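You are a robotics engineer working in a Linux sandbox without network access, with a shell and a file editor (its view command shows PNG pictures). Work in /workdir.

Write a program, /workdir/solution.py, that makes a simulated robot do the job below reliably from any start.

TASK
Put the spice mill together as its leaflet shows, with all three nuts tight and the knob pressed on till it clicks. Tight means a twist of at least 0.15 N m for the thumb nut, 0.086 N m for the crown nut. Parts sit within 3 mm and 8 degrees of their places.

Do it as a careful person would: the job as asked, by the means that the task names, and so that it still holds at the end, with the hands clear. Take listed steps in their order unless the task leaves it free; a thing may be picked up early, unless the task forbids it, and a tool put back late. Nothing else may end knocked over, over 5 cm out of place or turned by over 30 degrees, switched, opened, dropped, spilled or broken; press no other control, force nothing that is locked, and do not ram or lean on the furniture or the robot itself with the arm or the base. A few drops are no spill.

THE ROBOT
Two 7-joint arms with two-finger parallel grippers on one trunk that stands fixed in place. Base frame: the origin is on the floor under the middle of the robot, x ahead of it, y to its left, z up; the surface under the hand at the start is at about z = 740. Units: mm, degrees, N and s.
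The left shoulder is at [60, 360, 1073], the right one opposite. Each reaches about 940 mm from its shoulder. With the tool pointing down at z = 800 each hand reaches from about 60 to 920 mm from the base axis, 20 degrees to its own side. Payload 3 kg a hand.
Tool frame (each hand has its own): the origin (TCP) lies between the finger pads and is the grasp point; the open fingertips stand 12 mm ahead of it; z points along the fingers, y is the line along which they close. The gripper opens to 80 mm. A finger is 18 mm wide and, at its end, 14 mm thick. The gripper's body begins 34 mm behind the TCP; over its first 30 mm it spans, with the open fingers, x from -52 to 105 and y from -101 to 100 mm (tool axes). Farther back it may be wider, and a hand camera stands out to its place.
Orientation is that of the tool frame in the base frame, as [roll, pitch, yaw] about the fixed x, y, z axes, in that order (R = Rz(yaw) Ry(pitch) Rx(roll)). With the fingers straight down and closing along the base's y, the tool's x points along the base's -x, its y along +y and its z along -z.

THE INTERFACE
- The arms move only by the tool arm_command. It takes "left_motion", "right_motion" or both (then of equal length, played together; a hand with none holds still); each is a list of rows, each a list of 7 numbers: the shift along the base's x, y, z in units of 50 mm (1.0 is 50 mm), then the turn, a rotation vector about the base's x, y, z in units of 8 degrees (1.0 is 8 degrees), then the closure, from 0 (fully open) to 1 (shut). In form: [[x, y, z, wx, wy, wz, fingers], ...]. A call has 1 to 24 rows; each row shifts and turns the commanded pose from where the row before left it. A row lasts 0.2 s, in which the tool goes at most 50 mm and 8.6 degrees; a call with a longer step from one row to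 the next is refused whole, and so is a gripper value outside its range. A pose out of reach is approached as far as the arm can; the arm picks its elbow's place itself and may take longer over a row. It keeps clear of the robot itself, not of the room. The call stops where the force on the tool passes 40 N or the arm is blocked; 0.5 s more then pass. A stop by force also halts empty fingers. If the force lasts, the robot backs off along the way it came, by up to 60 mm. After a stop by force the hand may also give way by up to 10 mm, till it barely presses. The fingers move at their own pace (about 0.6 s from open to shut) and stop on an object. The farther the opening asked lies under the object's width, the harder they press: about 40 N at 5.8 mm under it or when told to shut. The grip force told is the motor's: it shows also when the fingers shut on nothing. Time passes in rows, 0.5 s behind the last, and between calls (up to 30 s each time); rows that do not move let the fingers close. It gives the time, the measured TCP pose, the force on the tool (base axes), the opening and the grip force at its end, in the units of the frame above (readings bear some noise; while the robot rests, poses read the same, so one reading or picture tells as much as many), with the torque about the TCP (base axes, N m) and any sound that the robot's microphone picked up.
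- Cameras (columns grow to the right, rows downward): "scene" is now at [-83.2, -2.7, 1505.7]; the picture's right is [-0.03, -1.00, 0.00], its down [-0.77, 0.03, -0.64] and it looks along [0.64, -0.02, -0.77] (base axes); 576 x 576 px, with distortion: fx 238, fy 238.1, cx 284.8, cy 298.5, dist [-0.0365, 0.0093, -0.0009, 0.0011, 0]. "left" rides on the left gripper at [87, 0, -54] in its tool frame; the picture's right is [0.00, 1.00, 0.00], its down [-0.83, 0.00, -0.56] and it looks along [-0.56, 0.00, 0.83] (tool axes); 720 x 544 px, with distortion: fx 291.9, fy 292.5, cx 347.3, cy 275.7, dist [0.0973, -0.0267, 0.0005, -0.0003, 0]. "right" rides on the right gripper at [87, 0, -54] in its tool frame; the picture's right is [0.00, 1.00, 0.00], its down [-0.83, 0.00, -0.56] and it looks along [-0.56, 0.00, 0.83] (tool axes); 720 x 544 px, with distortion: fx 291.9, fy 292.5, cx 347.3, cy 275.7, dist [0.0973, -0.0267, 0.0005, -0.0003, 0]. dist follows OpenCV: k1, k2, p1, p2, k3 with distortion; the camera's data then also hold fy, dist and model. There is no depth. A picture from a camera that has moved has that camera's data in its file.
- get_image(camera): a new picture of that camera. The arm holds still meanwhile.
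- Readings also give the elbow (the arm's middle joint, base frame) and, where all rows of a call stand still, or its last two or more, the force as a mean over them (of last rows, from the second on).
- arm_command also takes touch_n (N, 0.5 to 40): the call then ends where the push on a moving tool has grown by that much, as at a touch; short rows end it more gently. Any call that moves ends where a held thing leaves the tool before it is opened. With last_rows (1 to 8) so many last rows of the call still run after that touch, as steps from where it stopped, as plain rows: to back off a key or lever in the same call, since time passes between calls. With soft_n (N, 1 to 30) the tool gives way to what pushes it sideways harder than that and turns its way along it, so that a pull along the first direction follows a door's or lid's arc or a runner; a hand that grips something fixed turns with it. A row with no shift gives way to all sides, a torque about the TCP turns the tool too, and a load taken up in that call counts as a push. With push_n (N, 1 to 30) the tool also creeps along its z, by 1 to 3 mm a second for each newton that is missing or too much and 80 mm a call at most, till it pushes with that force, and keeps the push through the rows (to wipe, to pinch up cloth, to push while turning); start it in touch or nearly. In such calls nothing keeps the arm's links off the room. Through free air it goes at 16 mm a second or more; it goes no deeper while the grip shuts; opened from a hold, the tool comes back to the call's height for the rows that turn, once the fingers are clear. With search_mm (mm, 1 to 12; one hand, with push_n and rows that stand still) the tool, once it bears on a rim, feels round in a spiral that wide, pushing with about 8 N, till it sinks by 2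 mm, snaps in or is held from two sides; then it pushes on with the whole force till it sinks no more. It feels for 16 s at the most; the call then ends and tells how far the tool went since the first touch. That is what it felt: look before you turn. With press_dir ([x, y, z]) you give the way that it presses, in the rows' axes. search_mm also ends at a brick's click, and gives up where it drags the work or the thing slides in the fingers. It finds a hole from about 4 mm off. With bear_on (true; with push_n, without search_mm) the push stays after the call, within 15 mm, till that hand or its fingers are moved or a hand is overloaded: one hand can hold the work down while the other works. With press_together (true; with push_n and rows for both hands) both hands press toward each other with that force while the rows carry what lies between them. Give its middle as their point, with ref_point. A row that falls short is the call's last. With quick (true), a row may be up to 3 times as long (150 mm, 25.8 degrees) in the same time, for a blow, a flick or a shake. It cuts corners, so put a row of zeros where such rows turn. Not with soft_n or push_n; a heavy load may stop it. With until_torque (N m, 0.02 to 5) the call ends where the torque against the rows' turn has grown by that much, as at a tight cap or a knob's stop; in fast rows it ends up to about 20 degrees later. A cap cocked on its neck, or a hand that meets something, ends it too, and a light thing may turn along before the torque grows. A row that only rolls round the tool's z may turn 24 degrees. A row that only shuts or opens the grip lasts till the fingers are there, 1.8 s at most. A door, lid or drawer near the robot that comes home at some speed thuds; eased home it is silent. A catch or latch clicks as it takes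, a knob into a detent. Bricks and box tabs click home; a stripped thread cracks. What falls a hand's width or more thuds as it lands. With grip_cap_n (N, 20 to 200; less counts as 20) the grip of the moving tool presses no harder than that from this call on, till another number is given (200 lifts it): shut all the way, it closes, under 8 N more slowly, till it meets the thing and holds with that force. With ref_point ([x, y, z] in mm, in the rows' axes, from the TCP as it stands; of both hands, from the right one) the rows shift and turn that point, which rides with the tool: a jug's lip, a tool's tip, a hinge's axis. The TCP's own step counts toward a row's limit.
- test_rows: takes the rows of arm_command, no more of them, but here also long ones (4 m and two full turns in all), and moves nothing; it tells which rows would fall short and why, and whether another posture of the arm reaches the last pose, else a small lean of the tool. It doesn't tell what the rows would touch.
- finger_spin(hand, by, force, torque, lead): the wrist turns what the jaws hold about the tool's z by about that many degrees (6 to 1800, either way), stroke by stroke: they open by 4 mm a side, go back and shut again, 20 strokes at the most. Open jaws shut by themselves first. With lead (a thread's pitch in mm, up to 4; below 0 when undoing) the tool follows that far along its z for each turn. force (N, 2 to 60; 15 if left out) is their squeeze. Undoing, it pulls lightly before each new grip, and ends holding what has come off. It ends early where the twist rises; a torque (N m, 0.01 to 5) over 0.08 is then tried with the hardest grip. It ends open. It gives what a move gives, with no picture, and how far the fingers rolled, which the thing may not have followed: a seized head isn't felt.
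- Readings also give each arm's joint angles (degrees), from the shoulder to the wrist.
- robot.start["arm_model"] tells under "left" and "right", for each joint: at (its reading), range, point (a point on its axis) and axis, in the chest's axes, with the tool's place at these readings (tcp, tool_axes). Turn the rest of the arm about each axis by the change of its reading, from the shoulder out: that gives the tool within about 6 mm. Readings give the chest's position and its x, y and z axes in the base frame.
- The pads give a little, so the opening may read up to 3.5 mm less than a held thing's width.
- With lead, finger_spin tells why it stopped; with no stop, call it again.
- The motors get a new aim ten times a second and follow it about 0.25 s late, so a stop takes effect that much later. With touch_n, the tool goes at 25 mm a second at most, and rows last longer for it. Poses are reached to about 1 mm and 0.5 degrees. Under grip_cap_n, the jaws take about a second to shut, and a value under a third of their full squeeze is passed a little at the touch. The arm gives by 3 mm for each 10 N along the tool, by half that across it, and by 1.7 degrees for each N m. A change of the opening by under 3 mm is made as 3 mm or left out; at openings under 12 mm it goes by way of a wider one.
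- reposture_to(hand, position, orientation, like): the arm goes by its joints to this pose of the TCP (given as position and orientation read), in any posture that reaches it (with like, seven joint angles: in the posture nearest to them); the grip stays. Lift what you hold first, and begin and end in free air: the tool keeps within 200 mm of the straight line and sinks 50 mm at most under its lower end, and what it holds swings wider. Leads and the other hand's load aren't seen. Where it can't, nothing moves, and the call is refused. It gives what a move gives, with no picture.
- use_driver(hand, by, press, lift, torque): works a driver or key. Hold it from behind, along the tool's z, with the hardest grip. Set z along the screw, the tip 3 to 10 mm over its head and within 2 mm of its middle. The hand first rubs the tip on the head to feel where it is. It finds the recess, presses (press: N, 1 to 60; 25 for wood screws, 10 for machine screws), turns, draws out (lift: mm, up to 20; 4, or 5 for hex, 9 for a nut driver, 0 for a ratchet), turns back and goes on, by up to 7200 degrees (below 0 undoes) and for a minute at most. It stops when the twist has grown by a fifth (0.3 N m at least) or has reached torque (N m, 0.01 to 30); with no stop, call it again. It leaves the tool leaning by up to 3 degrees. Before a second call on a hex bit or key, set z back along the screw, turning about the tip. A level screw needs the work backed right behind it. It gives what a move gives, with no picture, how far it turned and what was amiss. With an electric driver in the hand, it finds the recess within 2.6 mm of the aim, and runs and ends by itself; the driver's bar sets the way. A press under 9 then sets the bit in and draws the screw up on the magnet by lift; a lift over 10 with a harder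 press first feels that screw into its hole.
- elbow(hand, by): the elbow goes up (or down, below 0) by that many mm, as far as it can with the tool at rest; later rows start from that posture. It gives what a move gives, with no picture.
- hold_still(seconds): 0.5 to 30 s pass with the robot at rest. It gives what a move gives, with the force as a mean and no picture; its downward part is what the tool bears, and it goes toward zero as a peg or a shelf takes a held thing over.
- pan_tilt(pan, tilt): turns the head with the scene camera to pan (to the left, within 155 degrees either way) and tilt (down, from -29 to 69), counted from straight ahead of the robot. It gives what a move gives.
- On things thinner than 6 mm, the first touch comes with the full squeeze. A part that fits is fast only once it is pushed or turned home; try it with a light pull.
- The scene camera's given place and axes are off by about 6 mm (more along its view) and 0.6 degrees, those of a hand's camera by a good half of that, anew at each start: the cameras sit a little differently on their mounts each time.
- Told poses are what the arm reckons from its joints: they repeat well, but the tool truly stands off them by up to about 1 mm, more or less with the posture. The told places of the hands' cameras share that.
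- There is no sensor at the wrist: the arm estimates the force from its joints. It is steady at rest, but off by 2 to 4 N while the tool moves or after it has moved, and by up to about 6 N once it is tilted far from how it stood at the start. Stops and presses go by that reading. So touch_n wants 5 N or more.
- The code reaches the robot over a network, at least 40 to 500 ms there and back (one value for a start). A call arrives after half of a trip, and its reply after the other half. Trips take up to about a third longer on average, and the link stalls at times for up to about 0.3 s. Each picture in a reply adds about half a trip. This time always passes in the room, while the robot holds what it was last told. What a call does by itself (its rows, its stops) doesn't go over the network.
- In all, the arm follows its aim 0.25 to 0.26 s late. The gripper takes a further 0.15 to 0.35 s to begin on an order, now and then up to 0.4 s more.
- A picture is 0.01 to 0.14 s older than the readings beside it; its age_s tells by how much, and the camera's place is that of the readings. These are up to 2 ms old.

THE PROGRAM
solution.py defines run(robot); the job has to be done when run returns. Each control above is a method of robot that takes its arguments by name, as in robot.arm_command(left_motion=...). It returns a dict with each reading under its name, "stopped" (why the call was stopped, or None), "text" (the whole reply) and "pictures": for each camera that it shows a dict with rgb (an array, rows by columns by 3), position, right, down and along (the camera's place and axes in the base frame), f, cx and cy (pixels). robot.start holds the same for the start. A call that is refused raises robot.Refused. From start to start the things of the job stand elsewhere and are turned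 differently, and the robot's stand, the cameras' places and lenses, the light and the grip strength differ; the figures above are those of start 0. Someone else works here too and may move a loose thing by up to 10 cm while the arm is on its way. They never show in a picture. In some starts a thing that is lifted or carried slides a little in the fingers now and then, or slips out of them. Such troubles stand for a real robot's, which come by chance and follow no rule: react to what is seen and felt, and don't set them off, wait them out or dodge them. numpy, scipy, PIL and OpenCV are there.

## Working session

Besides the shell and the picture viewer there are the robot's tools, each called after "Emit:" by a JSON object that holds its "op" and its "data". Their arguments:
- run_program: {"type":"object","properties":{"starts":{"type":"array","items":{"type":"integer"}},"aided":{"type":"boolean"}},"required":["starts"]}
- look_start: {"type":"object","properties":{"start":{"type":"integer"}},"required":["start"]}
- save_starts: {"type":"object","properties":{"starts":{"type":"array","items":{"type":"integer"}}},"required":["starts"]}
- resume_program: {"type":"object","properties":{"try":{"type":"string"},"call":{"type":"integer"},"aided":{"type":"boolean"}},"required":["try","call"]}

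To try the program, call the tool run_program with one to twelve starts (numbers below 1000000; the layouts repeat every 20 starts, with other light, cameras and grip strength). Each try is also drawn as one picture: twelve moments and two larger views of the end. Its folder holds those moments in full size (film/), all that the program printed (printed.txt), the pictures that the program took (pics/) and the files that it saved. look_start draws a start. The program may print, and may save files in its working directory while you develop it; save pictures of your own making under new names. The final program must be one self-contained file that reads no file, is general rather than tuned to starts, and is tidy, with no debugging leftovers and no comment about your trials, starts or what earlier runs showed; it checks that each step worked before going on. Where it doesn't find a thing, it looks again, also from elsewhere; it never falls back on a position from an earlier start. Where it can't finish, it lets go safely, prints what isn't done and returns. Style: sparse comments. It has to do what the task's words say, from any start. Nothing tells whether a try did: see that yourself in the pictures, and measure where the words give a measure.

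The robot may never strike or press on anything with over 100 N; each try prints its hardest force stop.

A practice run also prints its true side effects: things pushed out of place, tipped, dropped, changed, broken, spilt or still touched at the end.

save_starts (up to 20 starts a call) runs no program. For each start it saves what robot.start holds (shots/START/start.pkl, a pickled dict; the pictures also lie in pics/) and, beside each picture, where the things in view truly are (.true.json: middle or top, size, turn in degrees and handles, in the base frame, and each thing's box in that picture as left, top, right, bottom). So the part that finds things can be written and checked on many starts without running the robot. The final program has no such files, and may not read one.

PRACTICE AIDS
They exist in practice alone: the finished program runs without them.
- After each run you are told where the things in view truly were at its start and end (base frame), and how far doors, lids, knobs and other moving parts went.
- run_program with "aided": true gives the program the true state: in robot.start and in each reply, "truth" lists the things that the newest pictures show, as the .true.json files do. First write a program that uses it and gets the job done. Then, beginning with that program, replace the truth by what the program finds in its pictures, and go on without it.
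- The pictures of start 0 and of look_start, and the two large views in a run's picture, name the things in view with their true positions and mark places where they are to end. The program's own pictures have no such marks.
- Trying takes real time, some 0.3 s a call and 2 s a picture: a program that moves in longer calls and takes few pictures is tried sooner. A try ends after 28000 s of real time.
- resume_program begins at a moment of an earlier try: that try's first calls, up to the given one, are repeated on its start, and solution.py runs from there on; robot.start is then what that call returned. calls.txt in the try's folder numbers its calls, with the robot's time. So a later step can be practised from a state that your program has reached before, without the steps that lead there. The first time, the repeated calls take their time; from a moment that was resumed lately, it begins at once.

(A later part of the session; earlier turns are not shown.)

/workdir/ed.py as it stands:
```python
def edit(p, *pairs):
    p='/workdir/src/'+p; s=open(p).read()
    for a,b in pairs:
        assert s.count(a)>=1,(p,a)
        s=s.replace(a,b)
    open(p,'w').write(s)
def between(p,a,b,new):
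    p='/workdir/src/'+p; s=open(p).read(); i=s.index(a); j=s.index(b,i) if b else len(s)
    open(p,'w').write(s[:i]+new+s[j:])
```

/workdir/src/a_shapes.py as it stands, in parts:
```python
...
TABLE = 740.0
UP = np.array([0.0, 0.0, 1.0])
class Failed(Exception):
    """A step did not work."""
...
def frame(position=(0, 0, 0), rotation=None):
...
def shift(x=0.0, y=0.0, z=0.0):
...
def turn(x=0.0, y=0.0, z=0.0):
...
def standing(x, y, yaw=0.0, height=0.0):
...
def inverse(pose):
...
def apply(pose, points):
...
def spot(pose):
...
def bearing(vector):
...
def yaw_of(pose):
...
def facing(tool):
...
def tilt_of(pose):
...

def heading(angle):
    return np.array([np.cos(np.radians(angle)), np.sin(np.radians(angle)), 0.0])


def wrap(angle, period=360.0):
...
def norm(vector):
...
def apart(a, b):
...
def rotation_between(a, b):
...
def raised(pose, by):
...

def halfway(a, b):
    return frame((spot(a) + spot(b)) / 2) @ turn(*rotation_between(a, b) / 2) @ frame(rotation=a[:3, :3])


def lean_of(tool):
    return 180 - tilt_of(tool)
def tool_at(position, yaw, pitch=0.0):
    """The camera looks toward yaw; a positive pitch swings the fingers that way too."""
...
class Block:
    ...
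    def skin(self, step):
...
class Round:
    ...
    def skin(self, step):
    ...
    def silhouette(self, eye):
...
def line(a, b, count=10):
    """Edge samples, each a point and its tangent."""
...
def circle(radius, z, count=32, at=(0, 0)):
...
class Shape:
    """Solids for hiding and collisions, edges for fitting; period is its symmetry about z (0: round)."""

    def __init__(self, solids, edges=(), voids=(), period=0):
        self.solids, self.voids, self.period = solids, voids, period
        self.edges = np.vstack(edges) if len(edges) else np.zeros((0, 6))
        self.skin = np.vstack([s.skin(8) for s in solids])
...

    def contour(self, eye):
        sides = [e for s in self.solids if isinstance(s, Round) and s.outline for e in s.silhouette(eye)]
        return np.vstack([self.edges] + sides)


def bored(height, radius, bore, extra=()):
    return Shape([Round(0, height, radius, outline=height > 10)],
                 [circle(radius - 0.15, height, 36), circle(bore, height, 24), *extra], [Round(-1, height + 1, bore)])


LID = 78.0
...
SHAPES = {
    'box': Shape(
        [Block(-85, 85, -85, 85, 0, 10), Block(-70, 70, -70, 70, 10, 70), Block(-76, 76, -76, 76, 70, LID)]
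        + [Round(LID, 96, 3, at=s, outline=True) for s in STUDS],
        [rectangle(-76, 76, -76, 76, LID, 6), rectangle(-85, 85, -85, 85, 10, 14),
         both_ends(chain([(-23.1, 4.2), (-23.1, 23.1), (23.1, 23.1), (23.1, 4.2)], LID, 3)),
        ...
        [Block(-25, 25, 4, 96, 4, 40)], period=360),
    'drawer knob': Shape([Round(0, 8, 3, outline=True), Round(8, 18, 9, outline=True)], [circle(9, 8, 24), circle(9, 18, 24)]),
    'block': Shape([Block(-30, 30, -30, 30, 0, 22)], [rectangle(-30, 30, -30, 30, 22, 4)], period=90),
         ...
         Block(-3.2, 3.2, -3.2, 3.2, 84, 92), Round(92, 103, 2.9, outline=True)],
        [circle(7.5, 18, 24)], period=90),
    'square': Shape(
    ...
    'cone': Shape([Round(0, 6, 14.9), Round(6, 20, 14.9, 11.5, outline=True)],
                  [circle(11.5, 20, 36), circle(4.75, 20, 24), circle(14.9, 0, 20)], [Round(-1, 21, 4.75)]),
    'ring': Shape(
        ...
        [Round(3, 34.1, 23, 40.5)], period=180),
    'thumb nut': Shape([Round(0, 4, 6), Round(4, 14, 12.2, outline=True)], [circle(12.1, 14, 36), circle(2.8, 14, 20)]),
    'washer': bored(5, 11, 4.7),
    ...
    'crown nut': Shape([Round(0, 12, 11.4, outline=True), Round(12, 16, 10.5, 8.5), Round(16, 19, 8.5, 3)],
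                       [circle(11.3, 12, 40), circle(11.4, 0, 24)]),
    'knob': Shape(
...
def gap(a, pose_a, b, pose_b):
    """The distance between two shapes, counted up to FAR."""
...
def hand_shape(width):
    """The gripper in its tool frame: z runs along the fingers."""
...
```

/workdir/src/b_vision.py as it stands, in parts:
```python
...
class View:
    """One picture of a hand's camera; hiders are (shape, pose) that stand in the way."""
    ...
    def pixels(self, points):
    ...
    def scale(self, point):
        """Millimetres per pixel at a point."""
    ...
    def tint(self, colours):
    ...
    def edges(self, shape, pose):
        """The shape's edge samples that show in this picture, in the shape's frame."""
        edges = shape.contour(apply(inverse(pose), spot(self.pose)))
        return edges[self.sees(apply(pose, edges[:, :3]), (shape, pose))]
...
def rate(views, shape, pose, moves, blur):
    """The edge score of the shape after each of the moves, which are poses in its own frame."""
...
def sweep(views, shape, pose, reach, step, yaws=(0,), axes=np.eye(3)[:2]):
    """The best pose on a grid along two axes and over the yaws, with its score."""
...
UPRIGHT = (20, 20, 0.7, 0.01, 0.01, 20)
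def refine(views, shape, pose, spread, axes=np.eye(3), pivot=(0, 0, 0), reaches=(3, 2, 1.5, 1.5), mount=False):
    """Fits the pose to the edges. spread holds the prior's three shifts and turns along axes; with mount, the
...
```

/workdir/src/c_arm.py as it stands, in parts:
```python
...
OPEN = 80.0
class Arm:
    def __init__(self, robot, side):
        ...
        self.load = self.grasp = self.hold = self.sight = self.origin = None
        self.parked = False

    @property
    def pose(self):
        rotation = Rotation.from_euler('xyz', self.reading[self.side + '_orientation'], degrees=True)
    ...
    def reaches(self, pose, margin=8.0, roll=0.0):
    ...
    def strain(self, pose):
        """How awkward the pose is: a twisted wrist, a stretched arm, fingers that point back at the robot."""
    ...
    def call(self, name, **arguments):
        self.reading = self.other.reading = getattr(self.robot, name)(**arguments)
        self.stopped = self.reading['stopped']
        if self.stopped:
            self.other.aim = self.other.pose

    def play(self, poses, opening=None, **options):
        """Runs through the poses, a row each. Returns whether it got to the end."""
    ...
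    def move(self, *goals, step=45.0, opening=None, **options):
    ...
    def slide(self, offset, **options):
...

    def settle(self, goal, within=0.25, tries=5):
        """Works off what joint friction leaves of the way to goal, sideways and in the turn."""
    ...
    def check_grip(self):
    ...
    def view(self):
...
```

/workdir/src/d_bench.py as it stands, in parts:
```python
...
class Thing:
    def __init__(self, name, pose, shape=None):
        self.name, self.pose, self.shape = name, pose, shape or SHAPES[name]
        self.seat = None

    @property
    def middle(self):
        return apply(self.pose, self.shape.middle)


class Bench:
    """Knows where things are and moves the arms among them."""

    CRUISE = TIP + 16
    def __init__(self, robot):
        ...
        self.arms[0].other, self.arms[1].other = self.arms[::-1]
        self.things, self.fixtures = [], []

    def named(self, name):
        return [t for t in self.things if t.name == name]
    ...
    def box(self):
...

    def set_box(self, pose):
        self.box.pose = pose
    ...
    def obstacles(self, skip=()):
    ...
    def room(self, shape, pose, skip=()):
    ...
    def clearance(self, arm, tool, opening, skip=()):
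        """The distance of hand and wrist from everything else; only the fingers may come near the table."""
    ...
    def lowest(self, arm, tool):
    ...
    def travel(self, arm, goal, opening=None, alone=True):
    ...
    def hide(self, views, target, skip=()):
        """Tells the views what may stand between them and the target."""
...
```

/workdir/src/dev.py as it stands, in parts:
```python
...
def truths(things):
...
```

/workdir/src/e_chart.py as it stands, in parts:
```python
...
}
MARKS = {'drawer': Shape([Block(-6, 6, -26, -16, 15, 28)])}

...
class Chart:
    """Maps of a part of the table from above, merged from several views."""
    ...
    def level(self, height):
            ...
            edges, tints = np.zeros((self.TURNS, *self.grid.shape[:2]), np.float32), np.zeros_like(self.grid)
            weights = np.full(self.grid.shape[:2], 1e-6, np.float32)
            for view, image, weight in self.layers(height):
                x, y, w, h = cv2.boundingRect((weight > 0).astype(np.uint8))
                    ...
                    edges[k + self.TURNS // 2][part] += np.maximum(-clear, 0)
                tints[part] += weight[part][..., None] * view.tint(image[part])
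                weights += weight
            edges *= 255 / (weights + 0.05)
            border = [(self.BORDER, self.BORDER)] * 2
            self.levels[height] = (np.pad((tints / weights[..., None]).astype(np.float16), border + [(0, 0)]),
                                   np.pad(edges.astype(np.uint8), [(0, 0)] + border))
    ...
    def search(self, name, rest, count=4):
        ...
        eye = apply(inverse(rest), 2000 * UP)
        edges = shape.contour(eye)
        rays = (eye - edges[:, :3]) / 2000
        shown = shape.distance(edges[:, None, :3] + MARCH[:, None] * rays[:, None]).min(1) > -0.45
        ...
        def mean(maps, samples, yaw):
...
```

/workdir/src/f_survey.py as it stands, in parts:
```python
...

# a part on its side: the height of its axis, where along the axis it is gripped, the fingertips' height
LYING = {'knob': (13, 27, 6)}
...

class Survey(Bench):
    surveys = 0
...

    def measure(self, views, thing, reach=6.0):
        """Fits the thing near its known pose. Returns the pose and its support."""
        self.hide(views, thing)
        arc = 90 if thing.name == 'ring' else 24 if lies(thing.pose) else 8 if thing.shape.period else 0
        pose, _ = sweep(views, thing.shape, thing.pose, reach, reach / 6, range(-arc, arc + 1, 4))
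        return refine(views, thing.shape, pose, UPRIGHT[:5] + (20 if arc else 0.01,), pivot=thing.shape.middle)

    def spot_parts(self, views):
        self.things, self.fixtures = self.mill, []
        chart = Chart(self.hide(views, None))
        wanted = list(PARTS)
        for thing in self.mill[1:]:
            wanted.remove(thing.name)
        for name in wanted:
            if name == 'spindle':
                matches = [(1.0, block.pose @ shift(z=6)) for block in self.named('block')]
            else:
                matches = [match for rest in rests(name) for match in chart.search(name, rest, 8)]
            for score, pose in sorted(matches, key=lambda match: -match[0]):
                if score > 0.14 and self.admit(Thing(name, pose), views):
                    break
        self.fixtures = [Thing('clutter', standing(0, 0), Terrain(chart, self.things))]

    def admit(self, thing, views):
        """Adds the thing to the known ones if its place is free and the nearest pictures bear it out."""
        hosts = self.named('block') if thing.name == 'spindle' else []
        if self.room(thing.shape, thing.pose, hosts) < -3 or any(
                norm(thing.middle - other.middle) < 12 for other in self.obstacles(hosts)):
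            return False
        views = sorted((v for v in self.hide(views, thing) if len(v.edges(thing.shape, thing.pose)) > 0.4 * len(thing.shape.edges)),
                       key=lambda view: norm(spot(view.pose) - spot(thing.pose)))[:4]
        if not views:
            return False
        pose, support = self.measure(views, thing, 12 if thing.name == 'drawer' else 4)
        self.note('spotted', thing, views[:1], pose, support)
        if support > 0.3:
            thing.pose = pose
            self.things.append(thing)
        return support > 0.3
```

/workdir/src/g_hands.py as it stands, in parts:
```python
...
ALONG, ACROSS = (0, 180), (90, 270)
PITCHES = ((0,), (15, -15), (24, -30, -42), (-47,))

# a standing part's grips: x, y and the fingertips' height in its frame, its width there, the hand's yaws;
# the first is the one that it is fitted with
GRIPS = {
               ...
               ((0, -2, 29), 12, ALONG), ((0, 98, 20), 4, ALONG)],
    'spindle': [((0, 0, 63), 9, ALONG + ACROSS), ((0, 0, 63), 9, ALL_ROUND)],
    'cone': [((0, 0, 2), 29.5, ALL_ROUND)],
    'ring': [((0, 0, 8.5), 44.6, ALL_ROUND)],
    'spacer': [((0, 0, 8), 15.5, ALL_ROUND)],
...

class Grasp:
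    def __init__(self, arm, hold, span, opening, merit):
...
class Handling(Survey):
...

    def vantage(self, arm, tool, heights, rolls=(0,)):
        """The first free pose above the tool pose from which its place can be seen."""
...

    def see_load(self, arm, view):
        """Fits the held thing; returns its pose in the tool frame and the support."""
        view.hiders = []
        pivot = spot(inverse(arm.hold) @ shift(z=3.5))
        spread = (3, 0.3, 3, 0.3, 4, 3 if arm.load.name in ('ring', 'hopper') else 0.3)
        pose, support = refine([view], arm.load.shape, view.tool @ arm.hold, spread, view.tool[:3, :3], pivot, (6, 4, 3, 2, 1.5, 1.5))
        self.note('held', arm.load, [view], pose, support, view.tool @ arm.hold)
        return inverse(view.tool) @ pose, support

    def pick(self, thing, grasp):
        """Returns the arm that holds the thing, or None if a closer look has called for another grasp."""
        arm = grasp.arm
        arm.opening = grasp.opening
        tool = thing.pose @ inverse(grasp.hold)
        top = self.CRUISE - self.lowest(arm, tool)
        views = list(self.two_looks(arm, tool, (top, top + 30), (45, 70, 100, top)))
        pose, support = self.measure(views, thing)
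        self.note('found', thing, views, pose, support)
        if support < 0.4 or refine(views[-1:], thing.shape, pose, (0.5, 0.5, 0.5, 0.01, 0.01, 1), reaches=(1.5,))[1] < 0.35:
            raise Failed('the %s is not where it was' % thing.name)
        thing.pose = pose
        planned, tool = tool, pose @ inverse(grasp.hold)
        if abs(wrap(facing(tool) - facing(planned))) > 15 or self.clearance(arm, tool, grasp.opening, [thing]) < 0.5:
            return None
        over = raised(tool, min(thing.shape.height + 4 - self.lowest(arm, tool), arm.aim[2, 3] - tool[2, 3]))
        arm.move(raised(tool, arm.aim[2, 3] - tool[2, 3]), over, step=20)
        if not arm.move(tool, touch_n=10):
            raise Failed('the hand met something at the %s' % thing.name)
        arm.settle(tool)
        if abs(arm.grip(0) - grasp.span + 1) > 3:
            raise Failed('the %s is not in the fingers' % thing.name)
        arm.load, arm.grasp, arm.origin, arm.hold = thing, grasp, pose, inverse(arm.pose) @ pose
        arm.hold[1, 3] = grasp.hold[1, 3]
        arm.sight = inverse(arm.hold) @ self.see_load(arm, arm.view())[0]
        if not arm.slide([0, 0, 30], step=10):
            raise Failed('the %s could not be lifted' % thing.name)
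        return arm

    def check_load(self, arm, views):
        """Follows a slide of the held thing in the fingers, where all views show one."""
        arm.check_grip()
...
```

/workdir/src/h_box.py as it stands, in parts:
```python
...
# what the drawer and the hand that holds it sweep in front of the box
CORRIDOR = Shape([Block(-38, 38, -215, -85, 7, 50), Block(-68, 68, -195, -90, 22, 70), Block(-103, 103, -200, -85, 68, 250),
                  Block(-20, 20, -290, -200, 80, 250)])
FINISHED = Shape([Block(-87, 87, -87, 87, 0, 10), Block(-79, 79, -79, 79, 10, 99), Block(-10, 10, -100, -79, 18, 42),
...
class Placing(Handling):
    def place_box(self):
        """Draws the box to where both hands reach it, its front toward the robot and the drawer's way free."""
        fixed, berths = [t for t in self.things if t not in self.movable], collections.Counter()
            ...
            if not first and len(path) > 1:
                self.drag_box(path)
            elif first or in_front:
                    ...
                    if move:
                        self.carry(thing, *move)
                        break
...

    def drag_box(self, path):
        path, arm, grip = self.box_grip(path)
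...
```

View /workdir/pics/a.png

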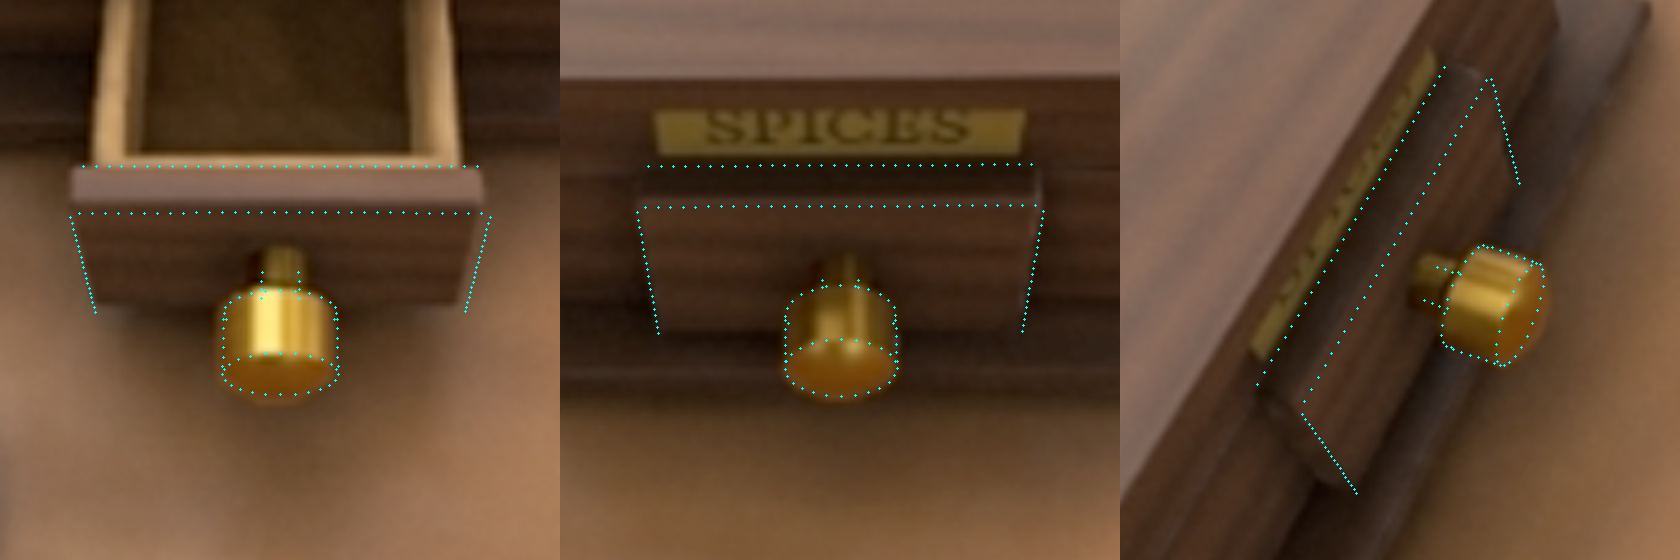

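```bash
cd /workdir && cp -r src src_028 && python3 - <<'EOF'
from ed import *
edit('a_shapes.py',
 ('''    """Solids for hiding and collisions, edges for fitting; period is its symmetry about z (0: round)."""

    def __init__(self, solids, edges=(), voids=(), period=0):
        self.solids, self.voids, self.period = solids, voids, period
''','''    """Solids for hiding and collisions, edges for fitting; period is its symmetry about z (0: round)."""

    def __init__(self, solids, edges=(), voids=(), period=0, underside=()):
        self.solids, self.voids, self.period, self.underside = solids, voids, period, underside
'''),
 ('''    def contour(self, eye):
        sides = [e for s in self.solids if isinstance(s, Round) and s.outline for e in s.silhouette(eye)]
        return np.vstack([self.edges] + sides)
''','''    def contour(self, pose, eye):
        eye = apply(inverse(pose), eye)
        sides = [e for s in self.solids if isinstance(s, Round) and s.outline for e in s.silhouette(eye)]
        return np.vstack([self.edges, *sides, *(self.underside if fallen(pose) else ())])

    def span(self, pose):
        """The heights of its lowest and its highest point."""
        heights = apply(pose, np.vstack([s.skin(3) for s in self.solids]))[:, 2]
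        return heights.min(), heights.max()
'''),
 ('''def bored(height, radius, bore, extra=()):
    return Shape([Round(0, height, radius, outline=height > 10)],
                 [circle(radius - 0.15, height, 36), circle(bore, height, 24), *extra], [Round(-1, height + 1, bore)])
''','''def bored(height, radius, bore):
    return Shape([Round(0, height, radius, outline=height > 10)], [circle(radius - 0.15, height, 36), circle(bore, height, 24)],
                 [Round(-1, height + 1, bore)], underside=[circle(radius - 0.15, 0, 36), circle(bore, 0, 24)])
'''),
 ("def heading(angle):","def fallen(pose):\n    return tilt_of(pose) > 45\n\n\ndef lies(pose):\n    return 45 < tilt_of(pose) < 135\n\n\ndef heading(angle):"),
 ('''def halfway(a, b):
    return frame((spot(a) + spot(b)) / 2) @ turn(*rotation_between(a, b) / 2) @ frame(rotation=a[:3, :3])


''',''),
 ("Shape([Round(0, 8, 3, outline=True), Round(8, 18, 9, outline=True)], [circle(9, 8, 24), circle(9, 18, 24)])","Shape([Round(0, 8, 3, outline=True), Round(8, 19, 9.5, outline=True)], [circle(9.5, 8, 24), circle(9.5, 19, 24)])"),
 ("[circle(7.5, 18, 24)], period=90),","[circle(7.5, 18, 24)], period=90, underside=[circle(7.5, 16, 24), circle(4.2, 0, 12), circle(2.9, 103, 12)]),"),
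 ("[circle(11.5, 20, 36), circle(4.75, 20, 24), circle(14.9, 0, 20)], [Round(-1, 21, 4.75)]),","[circle(11.5, 20, 36), circle(4.75, 20, 24), circle(14.9, 0, 20)], [Round(-1, 21, 4.75)],\n                  underside=[circle(14.9, 0, 21), circle(4.75, 0, 24)]),"),
 ("[circle(12.1, 14, 36), circle(2.8, 14, 20)]),","[circle(12.1, 14, 36), circle(2.8, 14, 20)],\n                       underside=[circle(12.1, 4, 36), circle(6, 0, 28), circle(2.8, 0, 20)]),"),
 ("[circle(11.3, 12, 40), circle(11.4, 0, 24)]),","[circle(11.3, 12, 40), circle(11.4, 0, 24)], underside=[circle(2.8, 0, 16)]),"))
edit('b_vision.py',("shape.contour(apply(inverse(pose), spot(self.pose)))","shape.contour(pose, spot(self.pose))"))
edit('c_arm.py',
 ("        self.stopped = self.reading['stopped']\n","        self.stopped = self.reading['stopped']\n        self.clicked |= any(line.startswith('heard') and 'thud' not in line for line in self.reading['text'].splitlines())\n"),
 ("        self.parked = False\n\n    @property\n    def pose","        self.parked = self.clicked = False\n\n    @property\n    def pose"),
 ("    def settle(self, goal","""    def ease(self, goal, touch):
        \"\"\"Goes to goal by touch. The force is read roughly, so a stop counts only where another try gets no farther.\"\"\"
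        for _ in range(5):
            before = spot(self.pose)
            if self.move(goal, touch_n=touch):
                return True
            if self.load:
                self.check_grip()
            if norm(spot(self.pose) - before) < 1.5:
                break
        return norm(spot(self.pose) - spot(goal)) < 1.2

    def settle(self, goal"""))
edit('d_bench.py',
 ("        self.seat = None\n\n    @property","        self.seat = None\n        self.caught = False\n\n    @property"),
 ("        return apply(self.pose, self.shape.middle)\n","        return apply(self.pose, self.shape.middle)\n\n    @property\n    def top(self):\n        return self.shape.span(self.pose)[1] - TABLE\n"),
 ("        self.things, self.fixtures = [], []\n","        self.things, self.fixtures = [], []\n        self.targets = {}\n"),
 ("    def set_box(self","    def forget(self, thing):\n        self.things = [t for t in self.things if t is not thing]\n\n    def set_box(self"))
edit('e_chart.py',
 ("        edges = shape.contour(eye)\n","        edges = shape.contour(rest, 2000 * UP)\n"),
 ("            weights = np.full(self.grid.shape[:2], 1e-6, np.float32)\n","            weights, shares = np.full((2, *self.grid.shape[:2]), 1e-6, np.float32)\n"),
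 ("                tints[part] += weight[part][..., None] * view.tint(image[part])\n","                share = weight[part] * np.where(image[part][..., 1] > GLARE, np.float32(0.1), 1)\n                tints[part] += share[..., None] * view.tint(image[part])\n                shares[part] += share\n"),
 ("(tints / weights[..., None])","(tints / shares[..., None])"),
 ("MARKS = {","GLARE = 5.5\nMARKS = {"))

between('f_survey.py',"# a part on its side","class Survey","""# the tilts at which a round part rests when it has fallen over, and where along its axis it is then gripped
FALLEN = {'knob': ((90,), 27), 'spindle': ((92.6,), 70), 'spacer': ((90,), 14), 'cone': ((103.6, 180), 13),
          'thumb nut': ((90, 180), 13.5), 'crown nut': ((90,), 13.5)}


def tilts(name):
    return (0, *FALLEN[name][0]) if name in FALLEN else (0,)


def rested(shape, pose):
    \"\"\"The shape, turned as in this pose, set on the level zero with its middle over the origin.\"\"\"
    pose = frame(rotation=pose[:3, :3])
    return shift(*-apply(pose, shape.middle)[:2], -shape.span(pose)[0]) @ pose


""")
between('f_survey.py',"    def measure(self",None,'''    def measure(self, views, thing, reach=6.0):
        """Fits the thing near its known pose. Returns the pose and its support."""
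        self.hide(views, thing)
        arc = 24 if lies(thing.pose) or thing.name == 'ring' else 8 if thing.shape.period else 0
        pose, _ = sweep(views, thing.shape, thing.pose, reach, reach / 6, range(-arc, arc + 1, 4))
        spread = (2, 2, 3, 6, 6) if thing.caught else UPRIGHT[:5]
        return refine(views, thing.shape, pose, (*spread, 20 if arc else 0.01), pivot=thing.shape.middle)

    def spot_parts(self, views):
        """Keeps the parts that are where they were and searches for the others."""
        known, self.things, self.fixtures = [t for t in self.things if t not in self.mill], self.mill, []
        for thing in known:
            if not thing.caught and self.examine(thing, views) > 0.6:
                self.things.append(thing)
        chart = Chart(self.hide(views, None))
        for name in PARTS:
            if len(self.named(name)) < PARTS.count(name):
                merit, support, thing = self.best_match(name, self.on_table(name, chart), views)
                if support < 0.7 and name in self.targets:
                    others = (self.best_match(name, self.on_lid(name, views), views),
                              self.best_match(name, self.over_seat(name, views), views, True))
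                    merit, support, thing = max((merit, support, thing), *others, key=lambda match: match[0])
                if support > 0.42:
                    self.admit(thing)
        self.fixtures = [Thing('clutter', standing(0, 0), Terrain(chart, self.things))]

    def on_table(self, name, chart):
        shape, count = SHAPES[name], 4 + 2 * PARTS.count(name)
        matches = [(0.4, block.pose @ shift(z=6)) for block in self.named('block') if name == 'spindle']
        for tilt in tilts(name)[name == 'spindle':]:
            matches += [(score * (0.8 if tilt else 1), pose) for score, pose in chart.search(name, rested(shape, turn(y=tilt)), count)]
        return matches

    def on_lid(self, name, views):
        middle = spot(self.box.pose)[:2]
        chart = Chart(self.hide(views, self.box), middle - 112, middle + 112)
        return [match for tilt in tilts(name)[name == 'spindle':]
                for match in chart.search(name, raised(rested(SHAPES[name], turn(y=tilt)), LID), 3)]

    def over_seat(self, name, views):
        """Matches for a part that has gone onto its shaft, all the way or not."""
        shape, seat = SHAPES[name], self.box.pose @ self.targets[name]
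        moves = [turn(z=yaw) @ turn(x=tilt) for yaw in range(0, shape.period or 1, 4) for tilt in ((0, 10, -10) if name == 'ring' else (0,))]
        views = sorted(self.hide(views, None), key=lambda view: norm(spot(view.pose) - spot(seat)))[:6]
        scores = {z: rate(views, shape, raised(seat, z), moves, 1.0) for z in range(0, 22, 2)}
        return [(score.max() / 2, raised(seat, z) @ moves[score.argmax()]) for z, score in scores.items()]

    def best_match(self, name, matches, views, caught=False):
        """The merit and support of the likeliest match, and the thing there."""
        best = (0.0, 0.0, None)
        for score, pose in sorted(matches, key=lambda match: -match[0]):
            if score > 0.08 and score + 0.85 > best[0]:
                thing = Thing(name, pose)
                thing.caught = caught
                support = self.examine(thing, views)
                if support and score + support > best[0]:
                    best = (score + support, support, thing)
        return best

    def examine(self, thing, views):
        """Fits the thing to the nearest pictures, if its place is free. Returns the support."""
        hosts = self.mill if thing.caught else self.named('block') if thing.name == 'spindle' else []
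        if self.room(thing.shape, thing.pose, hosts) < -3 or any(
                norm(thing.middle - other.middle) < 12 for other in self.obstacles(hosts)):
            return 0.0
        views = sorted(self.hide(views, thing), key=lambda view: norm(spot(view.pose) - spot(thing.pose)))
        shown = (view for view in views if len(view.edges(thing.shape, thing.pose)) > 0.4 * len(thing.shape.edges))
        views = list(itertools.islice(shown, 4))
        if not views:
            return 0.0
        pose, support = self.measure(views, thing, 12 if thing.name == 'drawer' else 4)
        self.note('spotted', thing, views[:1], pose, support)
        thing.pose = pose
        return support

    def admit(self, thing):
        self.things.append(thing)
        if thing.caught and thing.name not in ('crank', 'knob'):
            seat, target = inverse(self.box.pose) @ thing.pose, self.targets[thing.name]
            askew = wrap(yaw_of(seat) - yaw_of(target), 180) if thing.shape.period == 180 else 0
            if seat[2, 3] - target[2, 3] < 2 and tilt_of(seat) < 5 and abs(askew) < 5:
                thing.seat, thing.pose = target.copy(), self.box.pose @ target
''')
EOF
cat > sv8.py <<'EOF'
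from sv import *
import sys, types
class R:
    start=pickle.load(open('shots/1/start.pkl','rb')); Refused=Exception
def mk(arm,p,tool):
    v=View(p,types.SimpleNamespace(pose=tool,width=80,mount=arm.mount)); v.arm=arm; return v
def bench(s,verbose=True):
    d=data(s); T=truths(d['truth']); b=Assembly(R); A={a.side:a for a in b.arms}; log=[]
    Bench.note=lambda self,tag,thing,views,pose,support,was=None: log.append((thing.name,pose,support)) if tag=='spotted' else None
    b.overview=lambda:[mk(A[sd],p,t) for sd,p,t in d['survey']]
    b.box_views=lambda:[mk(A[sd],p,t) for sd,p,t in d['calib']]
    t0=time.time(); b.survey(); out=[]
    for t in b.things:
        q=min((p for n,p in T if n==t.name),key=lambda p:apart(p,t.pose))
        per=360 if t.name in('box','knob') else t.shape.period
        ye=wrap((bearing(t.pose[:3,2])-bearing(q[:3,2])) if t.name=='knob' else yaw_of(t.pose)-yaw_of(q),per) if per else 0
        sup=[x[2] for x in log if x[1] is t.pose]; rival=max([x[2] for x in log if x[0]==t.name and x[1] is not t.pose and (fallen(x[1])!=fallen(q) or min(apart(p,x[1]) for n,p in T if n==t.name)>6)],default=0)
        bad=apart(q,t.pose)>4 or abs(ye)>6 or fallen(q)!=fallen(t.pose)
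        if bad or (sup and (sup[0]<.66 or rival>.45)): out.append(f'{t.name[:4]}{"!!!" if bad else ""} {apart(q,t.pose):.0f}/{ye:.0f}/{sup[0]*100 if sup else 0:.0f}v{rival*100:.0f}')
    if verbose: print(s,len(b.things),len(log),f'{time.time()-t0:.0f}s',' '.join(out),flush=True)
    pickle.dump(([(t.name,t.pose) for t in b.things],b.fixtures[0].shape.__dict__),open(f'pics/bench{s}.pkl','wb'))
    return b
if __name__=='__main__':
    for s in map(int,sys.argv[1:]): bench(s)
EOF
export OMP_NUM_THREADS=1 OPENBLAS_NUM_THREADS=1; (python3 sv8.py 20 21 22 23 24 25 26 > /tmp/o1 2>&1 &  python3 sv8.py 27 28 29 30 31 32 33 > /tmp/o2 2>&1; wait); cat /tmp/o1 /tmp/o2
```

```text
20 15 21 21s spin!!! 1/-8/88v0 knob!!! 6/20/75v23
21 15 31 25s spin!!! 0/8/73v43 wash 1/0/57v0 spac 1/0/65v0 crow 1/0/61v55 knob!!! 2/7/75v26
22 15 19 22s draw 1/0/58v0 thum 1/0/80v59 thum 1/0/73v59 knob!!! 1/-8/80v0
23 15 26 23s spin!!! 1/-8/89v0
24 15 23 21s spin!!! 1/-9/79v0
25 15 30 24s draw 2/0/55v24 knob!!! 3/-9/76v36
26 15 22 22s 
27 15 29 23s draw 0/-0/57v21 crow 1/0/70v48
28 15 25 23s spin 1/-0/72v54 draw 1/-0/57v21 knob!!! 2/7/66v35
29 15 28 26s hopp 1/-0/65v0 ring 0/1/62v0 bloc 1/0/65v0 spin 1/-4/67v51 spac 2/0/65v0 knob!!! 5/14/78v39
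30 15 21 22s knob!!! 2/-7/76v26
31 15 15 19s knob!!! 1/-7/88v0
32 15 19 20s draw 2/-0/57v13
33 15 25 23s spin!!! 2/-9/80v0 draw 1/0/51v26 knob!!! 6/-19/78v38
```

```bash
cd /workdir && python3 - <<'EOF'
from ed import *
edit('g_hands.py',
 ("'ring': [((0, 0, 8.5), 44.6, ALL_ROUND)],","'ring': [((0, 0, 8.5), 44.6, [way + off for way in ALONG for off in range(-40, 41, 10)]),\n             ((32.5, 0, 2), 7, ALONG), ((-32.5, 0, 2), 7, ALONG)],"),
 ("'spindle': [((0, 0, 63), 9, ALONG + ACROSS), ((0, 0, 63), 9, ALL_ROUND)],","'spindle': [((0, 0, 63), 9, ALL_ROUND)],"),
 ("PITCHES = ((0,), (15, -15), (24, -30, -42), (-47,))\n","PITCHES = ((0,), (15, -15), (24, -30, -42), (-47,))\nSLANTS = (30, 24, -47)\n"))
between('g_hands.py',"class Grasp:","    def vantage",'''def grips_of(thing, pose):
    """The thing's grips at this pose: anchor, width and yaws."""
    shape, grips = thing.shape, GRIPS[thing.name]
    if not fallen(pose):
        return [(pose @ shift(*point), span, yaws) for point, span, yaws in grips]
    ways = [(FALLEN[thing.name][1], grips[0][1], ALONG if lies(pose) else ALL_ROUND)]
    if lies(pose) and shape.height < 60:
        ways.append((shape.middle[2], shape.height, ACROSS))
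    floor, points = shape.span(pose)[0], apply(pose, [(0, 0, station) for station, _, _ in ways])
    return [(shift(x, y, max(z - 7, floor + 1.5)) @ turn(z=bearing(pose[:3, 2])), span, yaws)
            for (x, y, z), (_, span, yaws) in zip(points, ways)]


Grasp = collections.namedtuple('Grasp', 'arm hold span opening merit')

# a grasp, how the thing is to rest, and the pose near to that in which it is let go
Move = collections.namedtuple('Move', 'grasp rest release')


class Handling(Survey):
    def grasps(self, thing, pose, pitches=(0,), any_grip=True, skip=()):
        """The free grasps of the thing at this pose, best first."""
        grips, found, skip = grips_of(thing, pose), [], [thing, *skip]
        for rank, (anchor, span, yaws) in enumerate(grips if any_grip else grips[:1]):
            for arm, yaw, pitch in itertools.product(self.arms, yaws, pitches):
                tool = grasp_at(anchor, yaw, pitch)
                if not arm.reaches(tool, 8 if pitch > -45 else 1):
                    continue
                for opening in (min(span + 20, OPEN), span + 9):
                    room = self.clearance(arm, tool, opening, skip)
                    if room > 1:
                        room = min(room, *(self.clearance(arm, raised(tool, z), opening, skip) for z in (25, 55)))
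                    if room > 6 or room < -6:
                        break
                if room > (1 if pose[2, 3] > TABLE + 50 else 2.5):
                    merit = min(room, 14) - rank - abs(pitch) / 6 - arm.strain(tool)
                    found.append(Grasp(arm, inverse(tool) @ pose, span, opening, merit))
        return sorted(found, key=lambda grasp: -grasp.merit)

''')
between('g_hands.py',"    def see_load",None,'''    def see_load(self, arm, view):
        """The held thing's pose in the tool frame, as it shows."""
        view.hiders = []
        pivot = spot(inverse(arm.hold) @ shift(z=3.5))
        pose, support = refine([view], arm.load.shape, view.tool @ arm.hold, (3, 0.3, 3, 0.3, 4, 0.3),
                               view.tool[:3, :3], pivot, (12, 8, 5, 3, 2, 1.5, 1.5))
        self.note('held', arm.load, [view], pose, support, view.tool @ arm.hold)
        return inverse(view.tool) @ pose

    def has_slid(self, arm, view):
        """Whether the held thing shows elsewhere in the fingers than when it was taken; its hold then follows."""
        arm.check_grip()
        hold = self.see_load(arm, view)
        now, *earlier = (view.pixels(apply(view.tool @ h, arm.load.shape.edges[:, :3])) for h in (hold, arm.hold, arm.sight))
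        moved = min(np.linalg.norm(now - pixels, axis=1).mean() for pixels in earlier) * view.scale(spot(view.tool))
        if moved > 1.7:
            self.trace(arm, 'SLID %.1f' % moved)
            arm.hold = arm.sight = hold
        return moved > 1.7

    def pick(self, thing, grasp):
        """Returns the arm that holds the thing, or None if a closer look has called for another grasp."""
        arm = grasp.arm
        arm.opening = grasp.opening
        tool = thing.pose @ inverse(grasp.hold)
        top = max(self.CRUISE - self.lowest(arm, tool), 70)
        views = list(self.two_looks(arm, tool, (top, top + 30), (45, 70, 100, top)))
        pose, support = self.measure(views, thing)
        self.note('found', thing, views, pose, support)
        if support < 0.4 or refine(views[-1:], thing.shape, pose, (0.5, 0.5, 0.5, 0.01, 0.01, 1), reaches=(1.5,))[1] < 0.3:
            self.forget(thing)
            raise Failed('the %s is not where it was' % thing.name)
        thing.pose = pose = frame(spot(pose)) @ turn(z=yaw_of(pose)) if thing.caught else pose
        planned, tool = tool, pose @ inverse(grasp.hold)
        if abs(wrap(facing(tool) - facing(planned))) > 15 or self.clearance(arm, tool, grasp.opening, [thing]) < 0:
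            return None
        above = arm.aim[2, 3] - tool[2, 3]
        arm.move(raised(tool, above), raised(tool, min(thing.top + 4 - self.lowest(arm, tool), above)), step=20)
        if not arm.ease(tool, 10):
            self.forget(thing)
            raise Failed('the hand met something at the %s' % thing.name)
        arm.settle(tool)
        if abs(arm.grip(0) - grasp.span + 1) > 3:
            self.forget(thing)
            raise Failed('the %s is not in the fingers' % thing.name)
        arm.load, arm.grasp, arm.origin, arm.hold = thing, grasp, pose, inverse(arm.pose) @ pose
        arm.hold[1, 3] = grasp.hold[1, 3]
        arm.sight = self.see_load(arm, arm.view())
        if not arm.slide([0, 0, 30], step=10):
            raise Failed('the %s could not be lifted' % thing.name)
        return arm

    def let_go(self, arm):
        thing = arm.load
        thing.pose = arm.pose @ arm.hold
        arm.grip(arm.width + 12)
        arm.load = None
        arm.slide([0, 0, max(thing.top + 12 - self.lowest(arm, arm.aim), 20)], step=15)

    def left_to_go(self, arm, place):
        return float((arm.pose @ arm.hold)[2, 3] - place[2, 3])

    def sink(self, arm, place, entry, beyond=0.0, slack=1.5):
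        """Lowers the held thing to a place, from entry mm above it by touch, feeling for the hole where it is caught."""
        start = raised(place, entry + 3) @ inverse(arm.hold)
        arm.move(raised(start, arm.aim[2, 3] - start[2, 3]), step=30)
        arm.move(start, step=15)
        arm.check_grip()
        arm.settle(start)
        twist = {'hopper': 1.2, 'crank': 5}.get(arm.load.name, 0)
        for trial in (0, 0, 1, -2, 3, -4, 5, -6) if twist else (0,) * 4:
            if trial:
                axis = frame(spot(arm.pose @ arm.hold))
                arm.move(raised(arm.aim, 2), raised(axis @ turn(z=trial * twist) @ inverse(axis) @ arm.aim, 2))
            for _ in range(4):
                left = self.left_to_go(arm, place)
                arm.slide([0, 0, -left - beyond], touch_n=6)
                self.trace(arm, 'sink %.1f' % self.left_to_go(arm, place))
                arm.check_grip()
                if self.left_to_go(arm, place) < slack:
                    return
                if left - self.left_to_go(arm, place) < 1.5:
                    break
            if not trial or arm.load.name == 'crank':
                arm.play([arm.aim] * 3, push_n=6, search_mm=3, press_dir=[0, 0, -1])
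                self.trace(arm, 'search %.1f' % self.left_to_go(arm, place))
        raise Failed('the %s does not go down' % arm.load.name)

    def put_down(self, arm, rest, release):
        thing = arm.load
        self.travel(arm, raised(release @ inverse(arm.hold), 45))
        self.has_slid(arm, arm.view())
        if thing.name == 'spindle' and not fallen(rest):
            self.sink(arm, release, 16)
        else:
            arm.move(raised(release @ inverse(arm.hold), 14), step=15)
            arm.ease(raised(release @ inverse(arm.hold), -0.5), 7)
        arm.check_grip()
        short = self.left_to_go(arm, release)
        self.let_go(arm)
        thing.pose, thing.caught = rest, False
        if short > 4:
            self.forget(thing)
            raise Failed('the %s did not come down level' % thing.name)

    def free_spots(self, thing, reserved):
        """Places on the table with room for the thing, the handiest first."""
        spots = np.array([(x, y, TABLE) for x in range(380, 781, 20) for y in range(-400, 281, 20)], float)
        size = max(np.linalg.norm((thing.shape.skin - thing.shape.middle)[:, :2], axis=1).max(), thing.shape.height / 2)
        spare = np.full(len(spots), 45.0)
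        for other in self.obstacles([thing]) + reserved:
            distance = np.min([other.shape.distance(apply(inverse(other.pose), spots + z * UP)) for z in (3, 20)], axis=0)
            spare = np.minimum(spare, distance - size - (30 if other.shape.height > 60 else 0))
        cost = np.linalg.norm(spots - spot(thing.pose), axis=1) / 20 + np.linalg.norm(spots[:, :2] - (470, 0), axis=1) / 10 - spare
        chosen = []
        for index in np.argsort(cost):
            if spare[index] > 14 and all(norm(spots[index] - other) > 55 for other in chosen):
                chosen.append(spots[index])
                yield spots[index, :2]

    def find_move(self, thing, moves, reserved, wanted):
        """One of the moves, carried over to a place on the table that the hand can bring the thing to."""
        for x, y in self.free_spots(thing, reserved) if moves else ():
            options = [(m.grasp, place, place @ m.rest, place @ m.release @ inverse(m.grasp.hold), m.release)
                       for place in (standing(x, y, yaw) for yaw in range(0, 360, 30)) for m in moves]
            options = [option for option in options if option[0].arm.reaches(option[3], 25)]
            refused = []
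            for grasp, place, rest, tool, release in sorted(options, key=lambda o: o[0].arm.strain(o[3]) - o[0].merit)[:40]:
                if any(np.allclose(rest, other) for other in refused) or len(refused) > (6 if thing.shape.period or lies(rest) else 0):
                    continue
                if self.clearance(grasp.arm, tool, grasp.span + 14, [thing]) > 3:
                    if wanted(rest):
                        return Move(grasp, rest, place @ release)
                    refused.append(rest)
        return None

    def tippings(self, thing, pose):
        """The moves that bring a fallen thing nearer to upright, by turning it about the fingers' closing line."""
        moves = []
        for grasp in self.grasps(thing, pose, SLANTS, False)[:12] if fallen(pose) else ():
            axis = np.cross(UP, (pose @ inverse(grasp.hold))[:3, 2])
            axis /= norm(axis)
            tilt = max(t for t in tilts(thing.name) if t < tilt_of(pose) - 45)
            turned = [rested(thing.shape, turn(*axis * (tilt_of(pose) - tilt - short)) @ pose) for short in (0, 6, 12, 17)]
            for release in turned if abs(tilt_of(turned[0]) - tilt) < 5 else ():
                hand = apply(release @ inverse(grasp.hold), hand_shape(round(grasp.span + 14)).skin)
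                if hand[:, 2].min() > -3:
                    moves.append(Move(grasp, turned[0], raised(release, max(2 - hand[:, 2].min(), 0))))
                    break
        return moves

    def plan_aside(self, thing, wanted=None, reserved=()):
        """A move to a free place; a fallen thing is stood up on the way, as far as that can be done from there."""
        def leads_on(pose):
            if fallen(pose) and thing.name != 'spindle':
                return self.tippings(thing, pose)
            return wanted(pose) if wanted else self.grasps(thing, pose, any_grip=False)

        rest, reserved = rested(thing.shape, thing.pose), list(reserved)
        move = thing.name != 'spindle' and self.find_move(thing, self.tippings(thing, thing.pose), reserved, leads_on)
        for pitches in PITCHES:
            move = move or self.find_move(
                thing, [Move(grasp, rest, rest) for grasp in self.grasps(thing, thing.pose, pitches)[:12]], reserved, leads_on)
        return move

    def carry(self, thing, move):
        self.trace(move.grasp.arm, 'carry %s to %s pitch %.0f tilt %.0f' % (thing.name, spot(move.rest)[:2], lean_of(thing.pose @ inverse(move.grasp.hold)), tilt_of(move.release)))
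        if self.pick(thing, move.grasp):
            self.put_down(move.grasp.arm, move.rest, move.release)

    def clear_around(self, thing, reserved):
        """Takes the nearest loose part away from the thing."""
        zone = Thing('zone', standing(*thing.middle[:2]), Shape([Round(0, 50, 115)]))
        for other in sorted(self.movable, key=lambda other: norm(other.middle - thing.middle)):
            if other is not thing and gap(other.shape, other.pose, zone.shape, zone.pose) < 0:
                move = self.plan_aside(other, reserved=[zone, *reserved])
                if move:
                    self.carry(other, move)
                    return True
        return False

    def fetch(self, thing, usable, reserved=()):
        """Picks the thing in a usable grasp, by way of another place if need be."""
        def best(pose):
            if fallen(pose) and thing.name != 'spindle':
                return None
            return next(filter(usable, self.grasps(thing, pose, SLANTS[:2] if fallen(pose) else (0,), False)), None)

        for _ in range(8):
            grasp = not thing.caught and best(thing.pose)
            if not grasp:
                move = self.plan_aside(thing, best, reserved)
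                if move:
                    self.carry(thing, move)
                elif not self.clear_around(thing, reserved):
                    break
            elif self.pick(thing, grasp):
                return grasp.arm
        raise Failed('there is no way to take the %s' % thing.name)
''')
edit('f_survey.py',("        self.things.append(thing)\n        if thing.caught and thing.name not in ('crank', 'knob'):\n            seat, target = inverse(self.box.pose) @ thing.pose, self.targets[thing.name]\n",
 "        self.things.append(thing)\n        if thing.caught:\n            seat, target = inverse(self.box.pose) @ thing.pose, self.targets[thing.name]\n            thing.pose = frame(spot(thing.pose)) @ turn(z=yaw_of(thing.pose))\n"),
 ("if seat[2, 3] - target[2, 3] < 2 and tilt_of(seat) < 5 and abs(askew) < 5:","if seat[2, 3] - target[2, 3] < 2 and tilt_of(seat) < 5 and abs(askew) < 5 and thing.name not in ('crank', 'knob'):"),
 ("8 if thing.shape.period else 0","8 if thing.shape.period and thing.name != 'spindle' else 0"))
edit('h_box.py',("self.carry(thing, *move)","self.carry(thing, move)"),
 ("""CORRIDOR = Shape([Block(-38, 38, -215, -85, 7, 50), Block(-68, 68, -195, -90, 22, 70), Block(-103, 103, -200, -85, 68, 250),
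                  Block(-20, 20, -290, -200, 80, 250)])""","""CORRIDOR = Shape([Block(-38, 46, -220, -85, 9, 50), Block(-68, 78, -196, -90, 24, 70), Block(-103, 112, -204, -85, 70, 250),
                  Block(-20, 42, -290, -200, 82, 250)])"""),
 ('"""Draws the box to where','"""Takes the box to where'),("self.drag_box(path)","self.move_box(path)"))
between('h_box.py',"    def drag_box",None,'''    def move_box(self, path):
        path, arm, grip = self.box_grip(path)
        if len(path) < 2:
            raise Failed('the box cannot be taken hold of')
        arm.opening = 66
        self.find_box(list(self.two_looks(arm, self.box.pose @ grip, (100, 125), (70, 100))))
        tool = self.box.pose @ grip
        arm.move(raised(tool, arm.aim[2, 3] - tool[2, 3]), raised(tool, 10), step=20)
        if not arm.ease(tool, 8) or abs(arm.grip(0) - 52.5) > 3:
            arm.grip(66)
            raise Failed("the fingers did not find the box's socket")
        lifts = [raised(tool, z) for z in (3, 6, 9)]
        done = arm.play(lifts + [raised(pose @ grip, 9) for pose in path[1:]]) and arm.slide([0, 0, -9], step=2)
        self.trace(arm, 'moved box %d' % len(path))
        self.set_box(standing(*spot(arm.pose @ inverse(grip))[:2], facing(arm.pose) - facing(grip), self.box.pose[2, 3] - TABLE))
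        if not done:
            arm.ease(self.box.pose @ grip, 12)
        arm.grip(66)
        arm.slide([0, 0, 40], step=15)
        if not done:
            raise Failed('the box did not come along')
        views = []
        for side in (-40, 40):
            self.travel(arm, tool_at(spot(self.box.pose) + [-130, side, 180], -side / 2), 40)
            views.append(arm.view())
        self.find_box(views, 10)
        self.face_box(views)
''')
EOF
```

```text
(no output)
```

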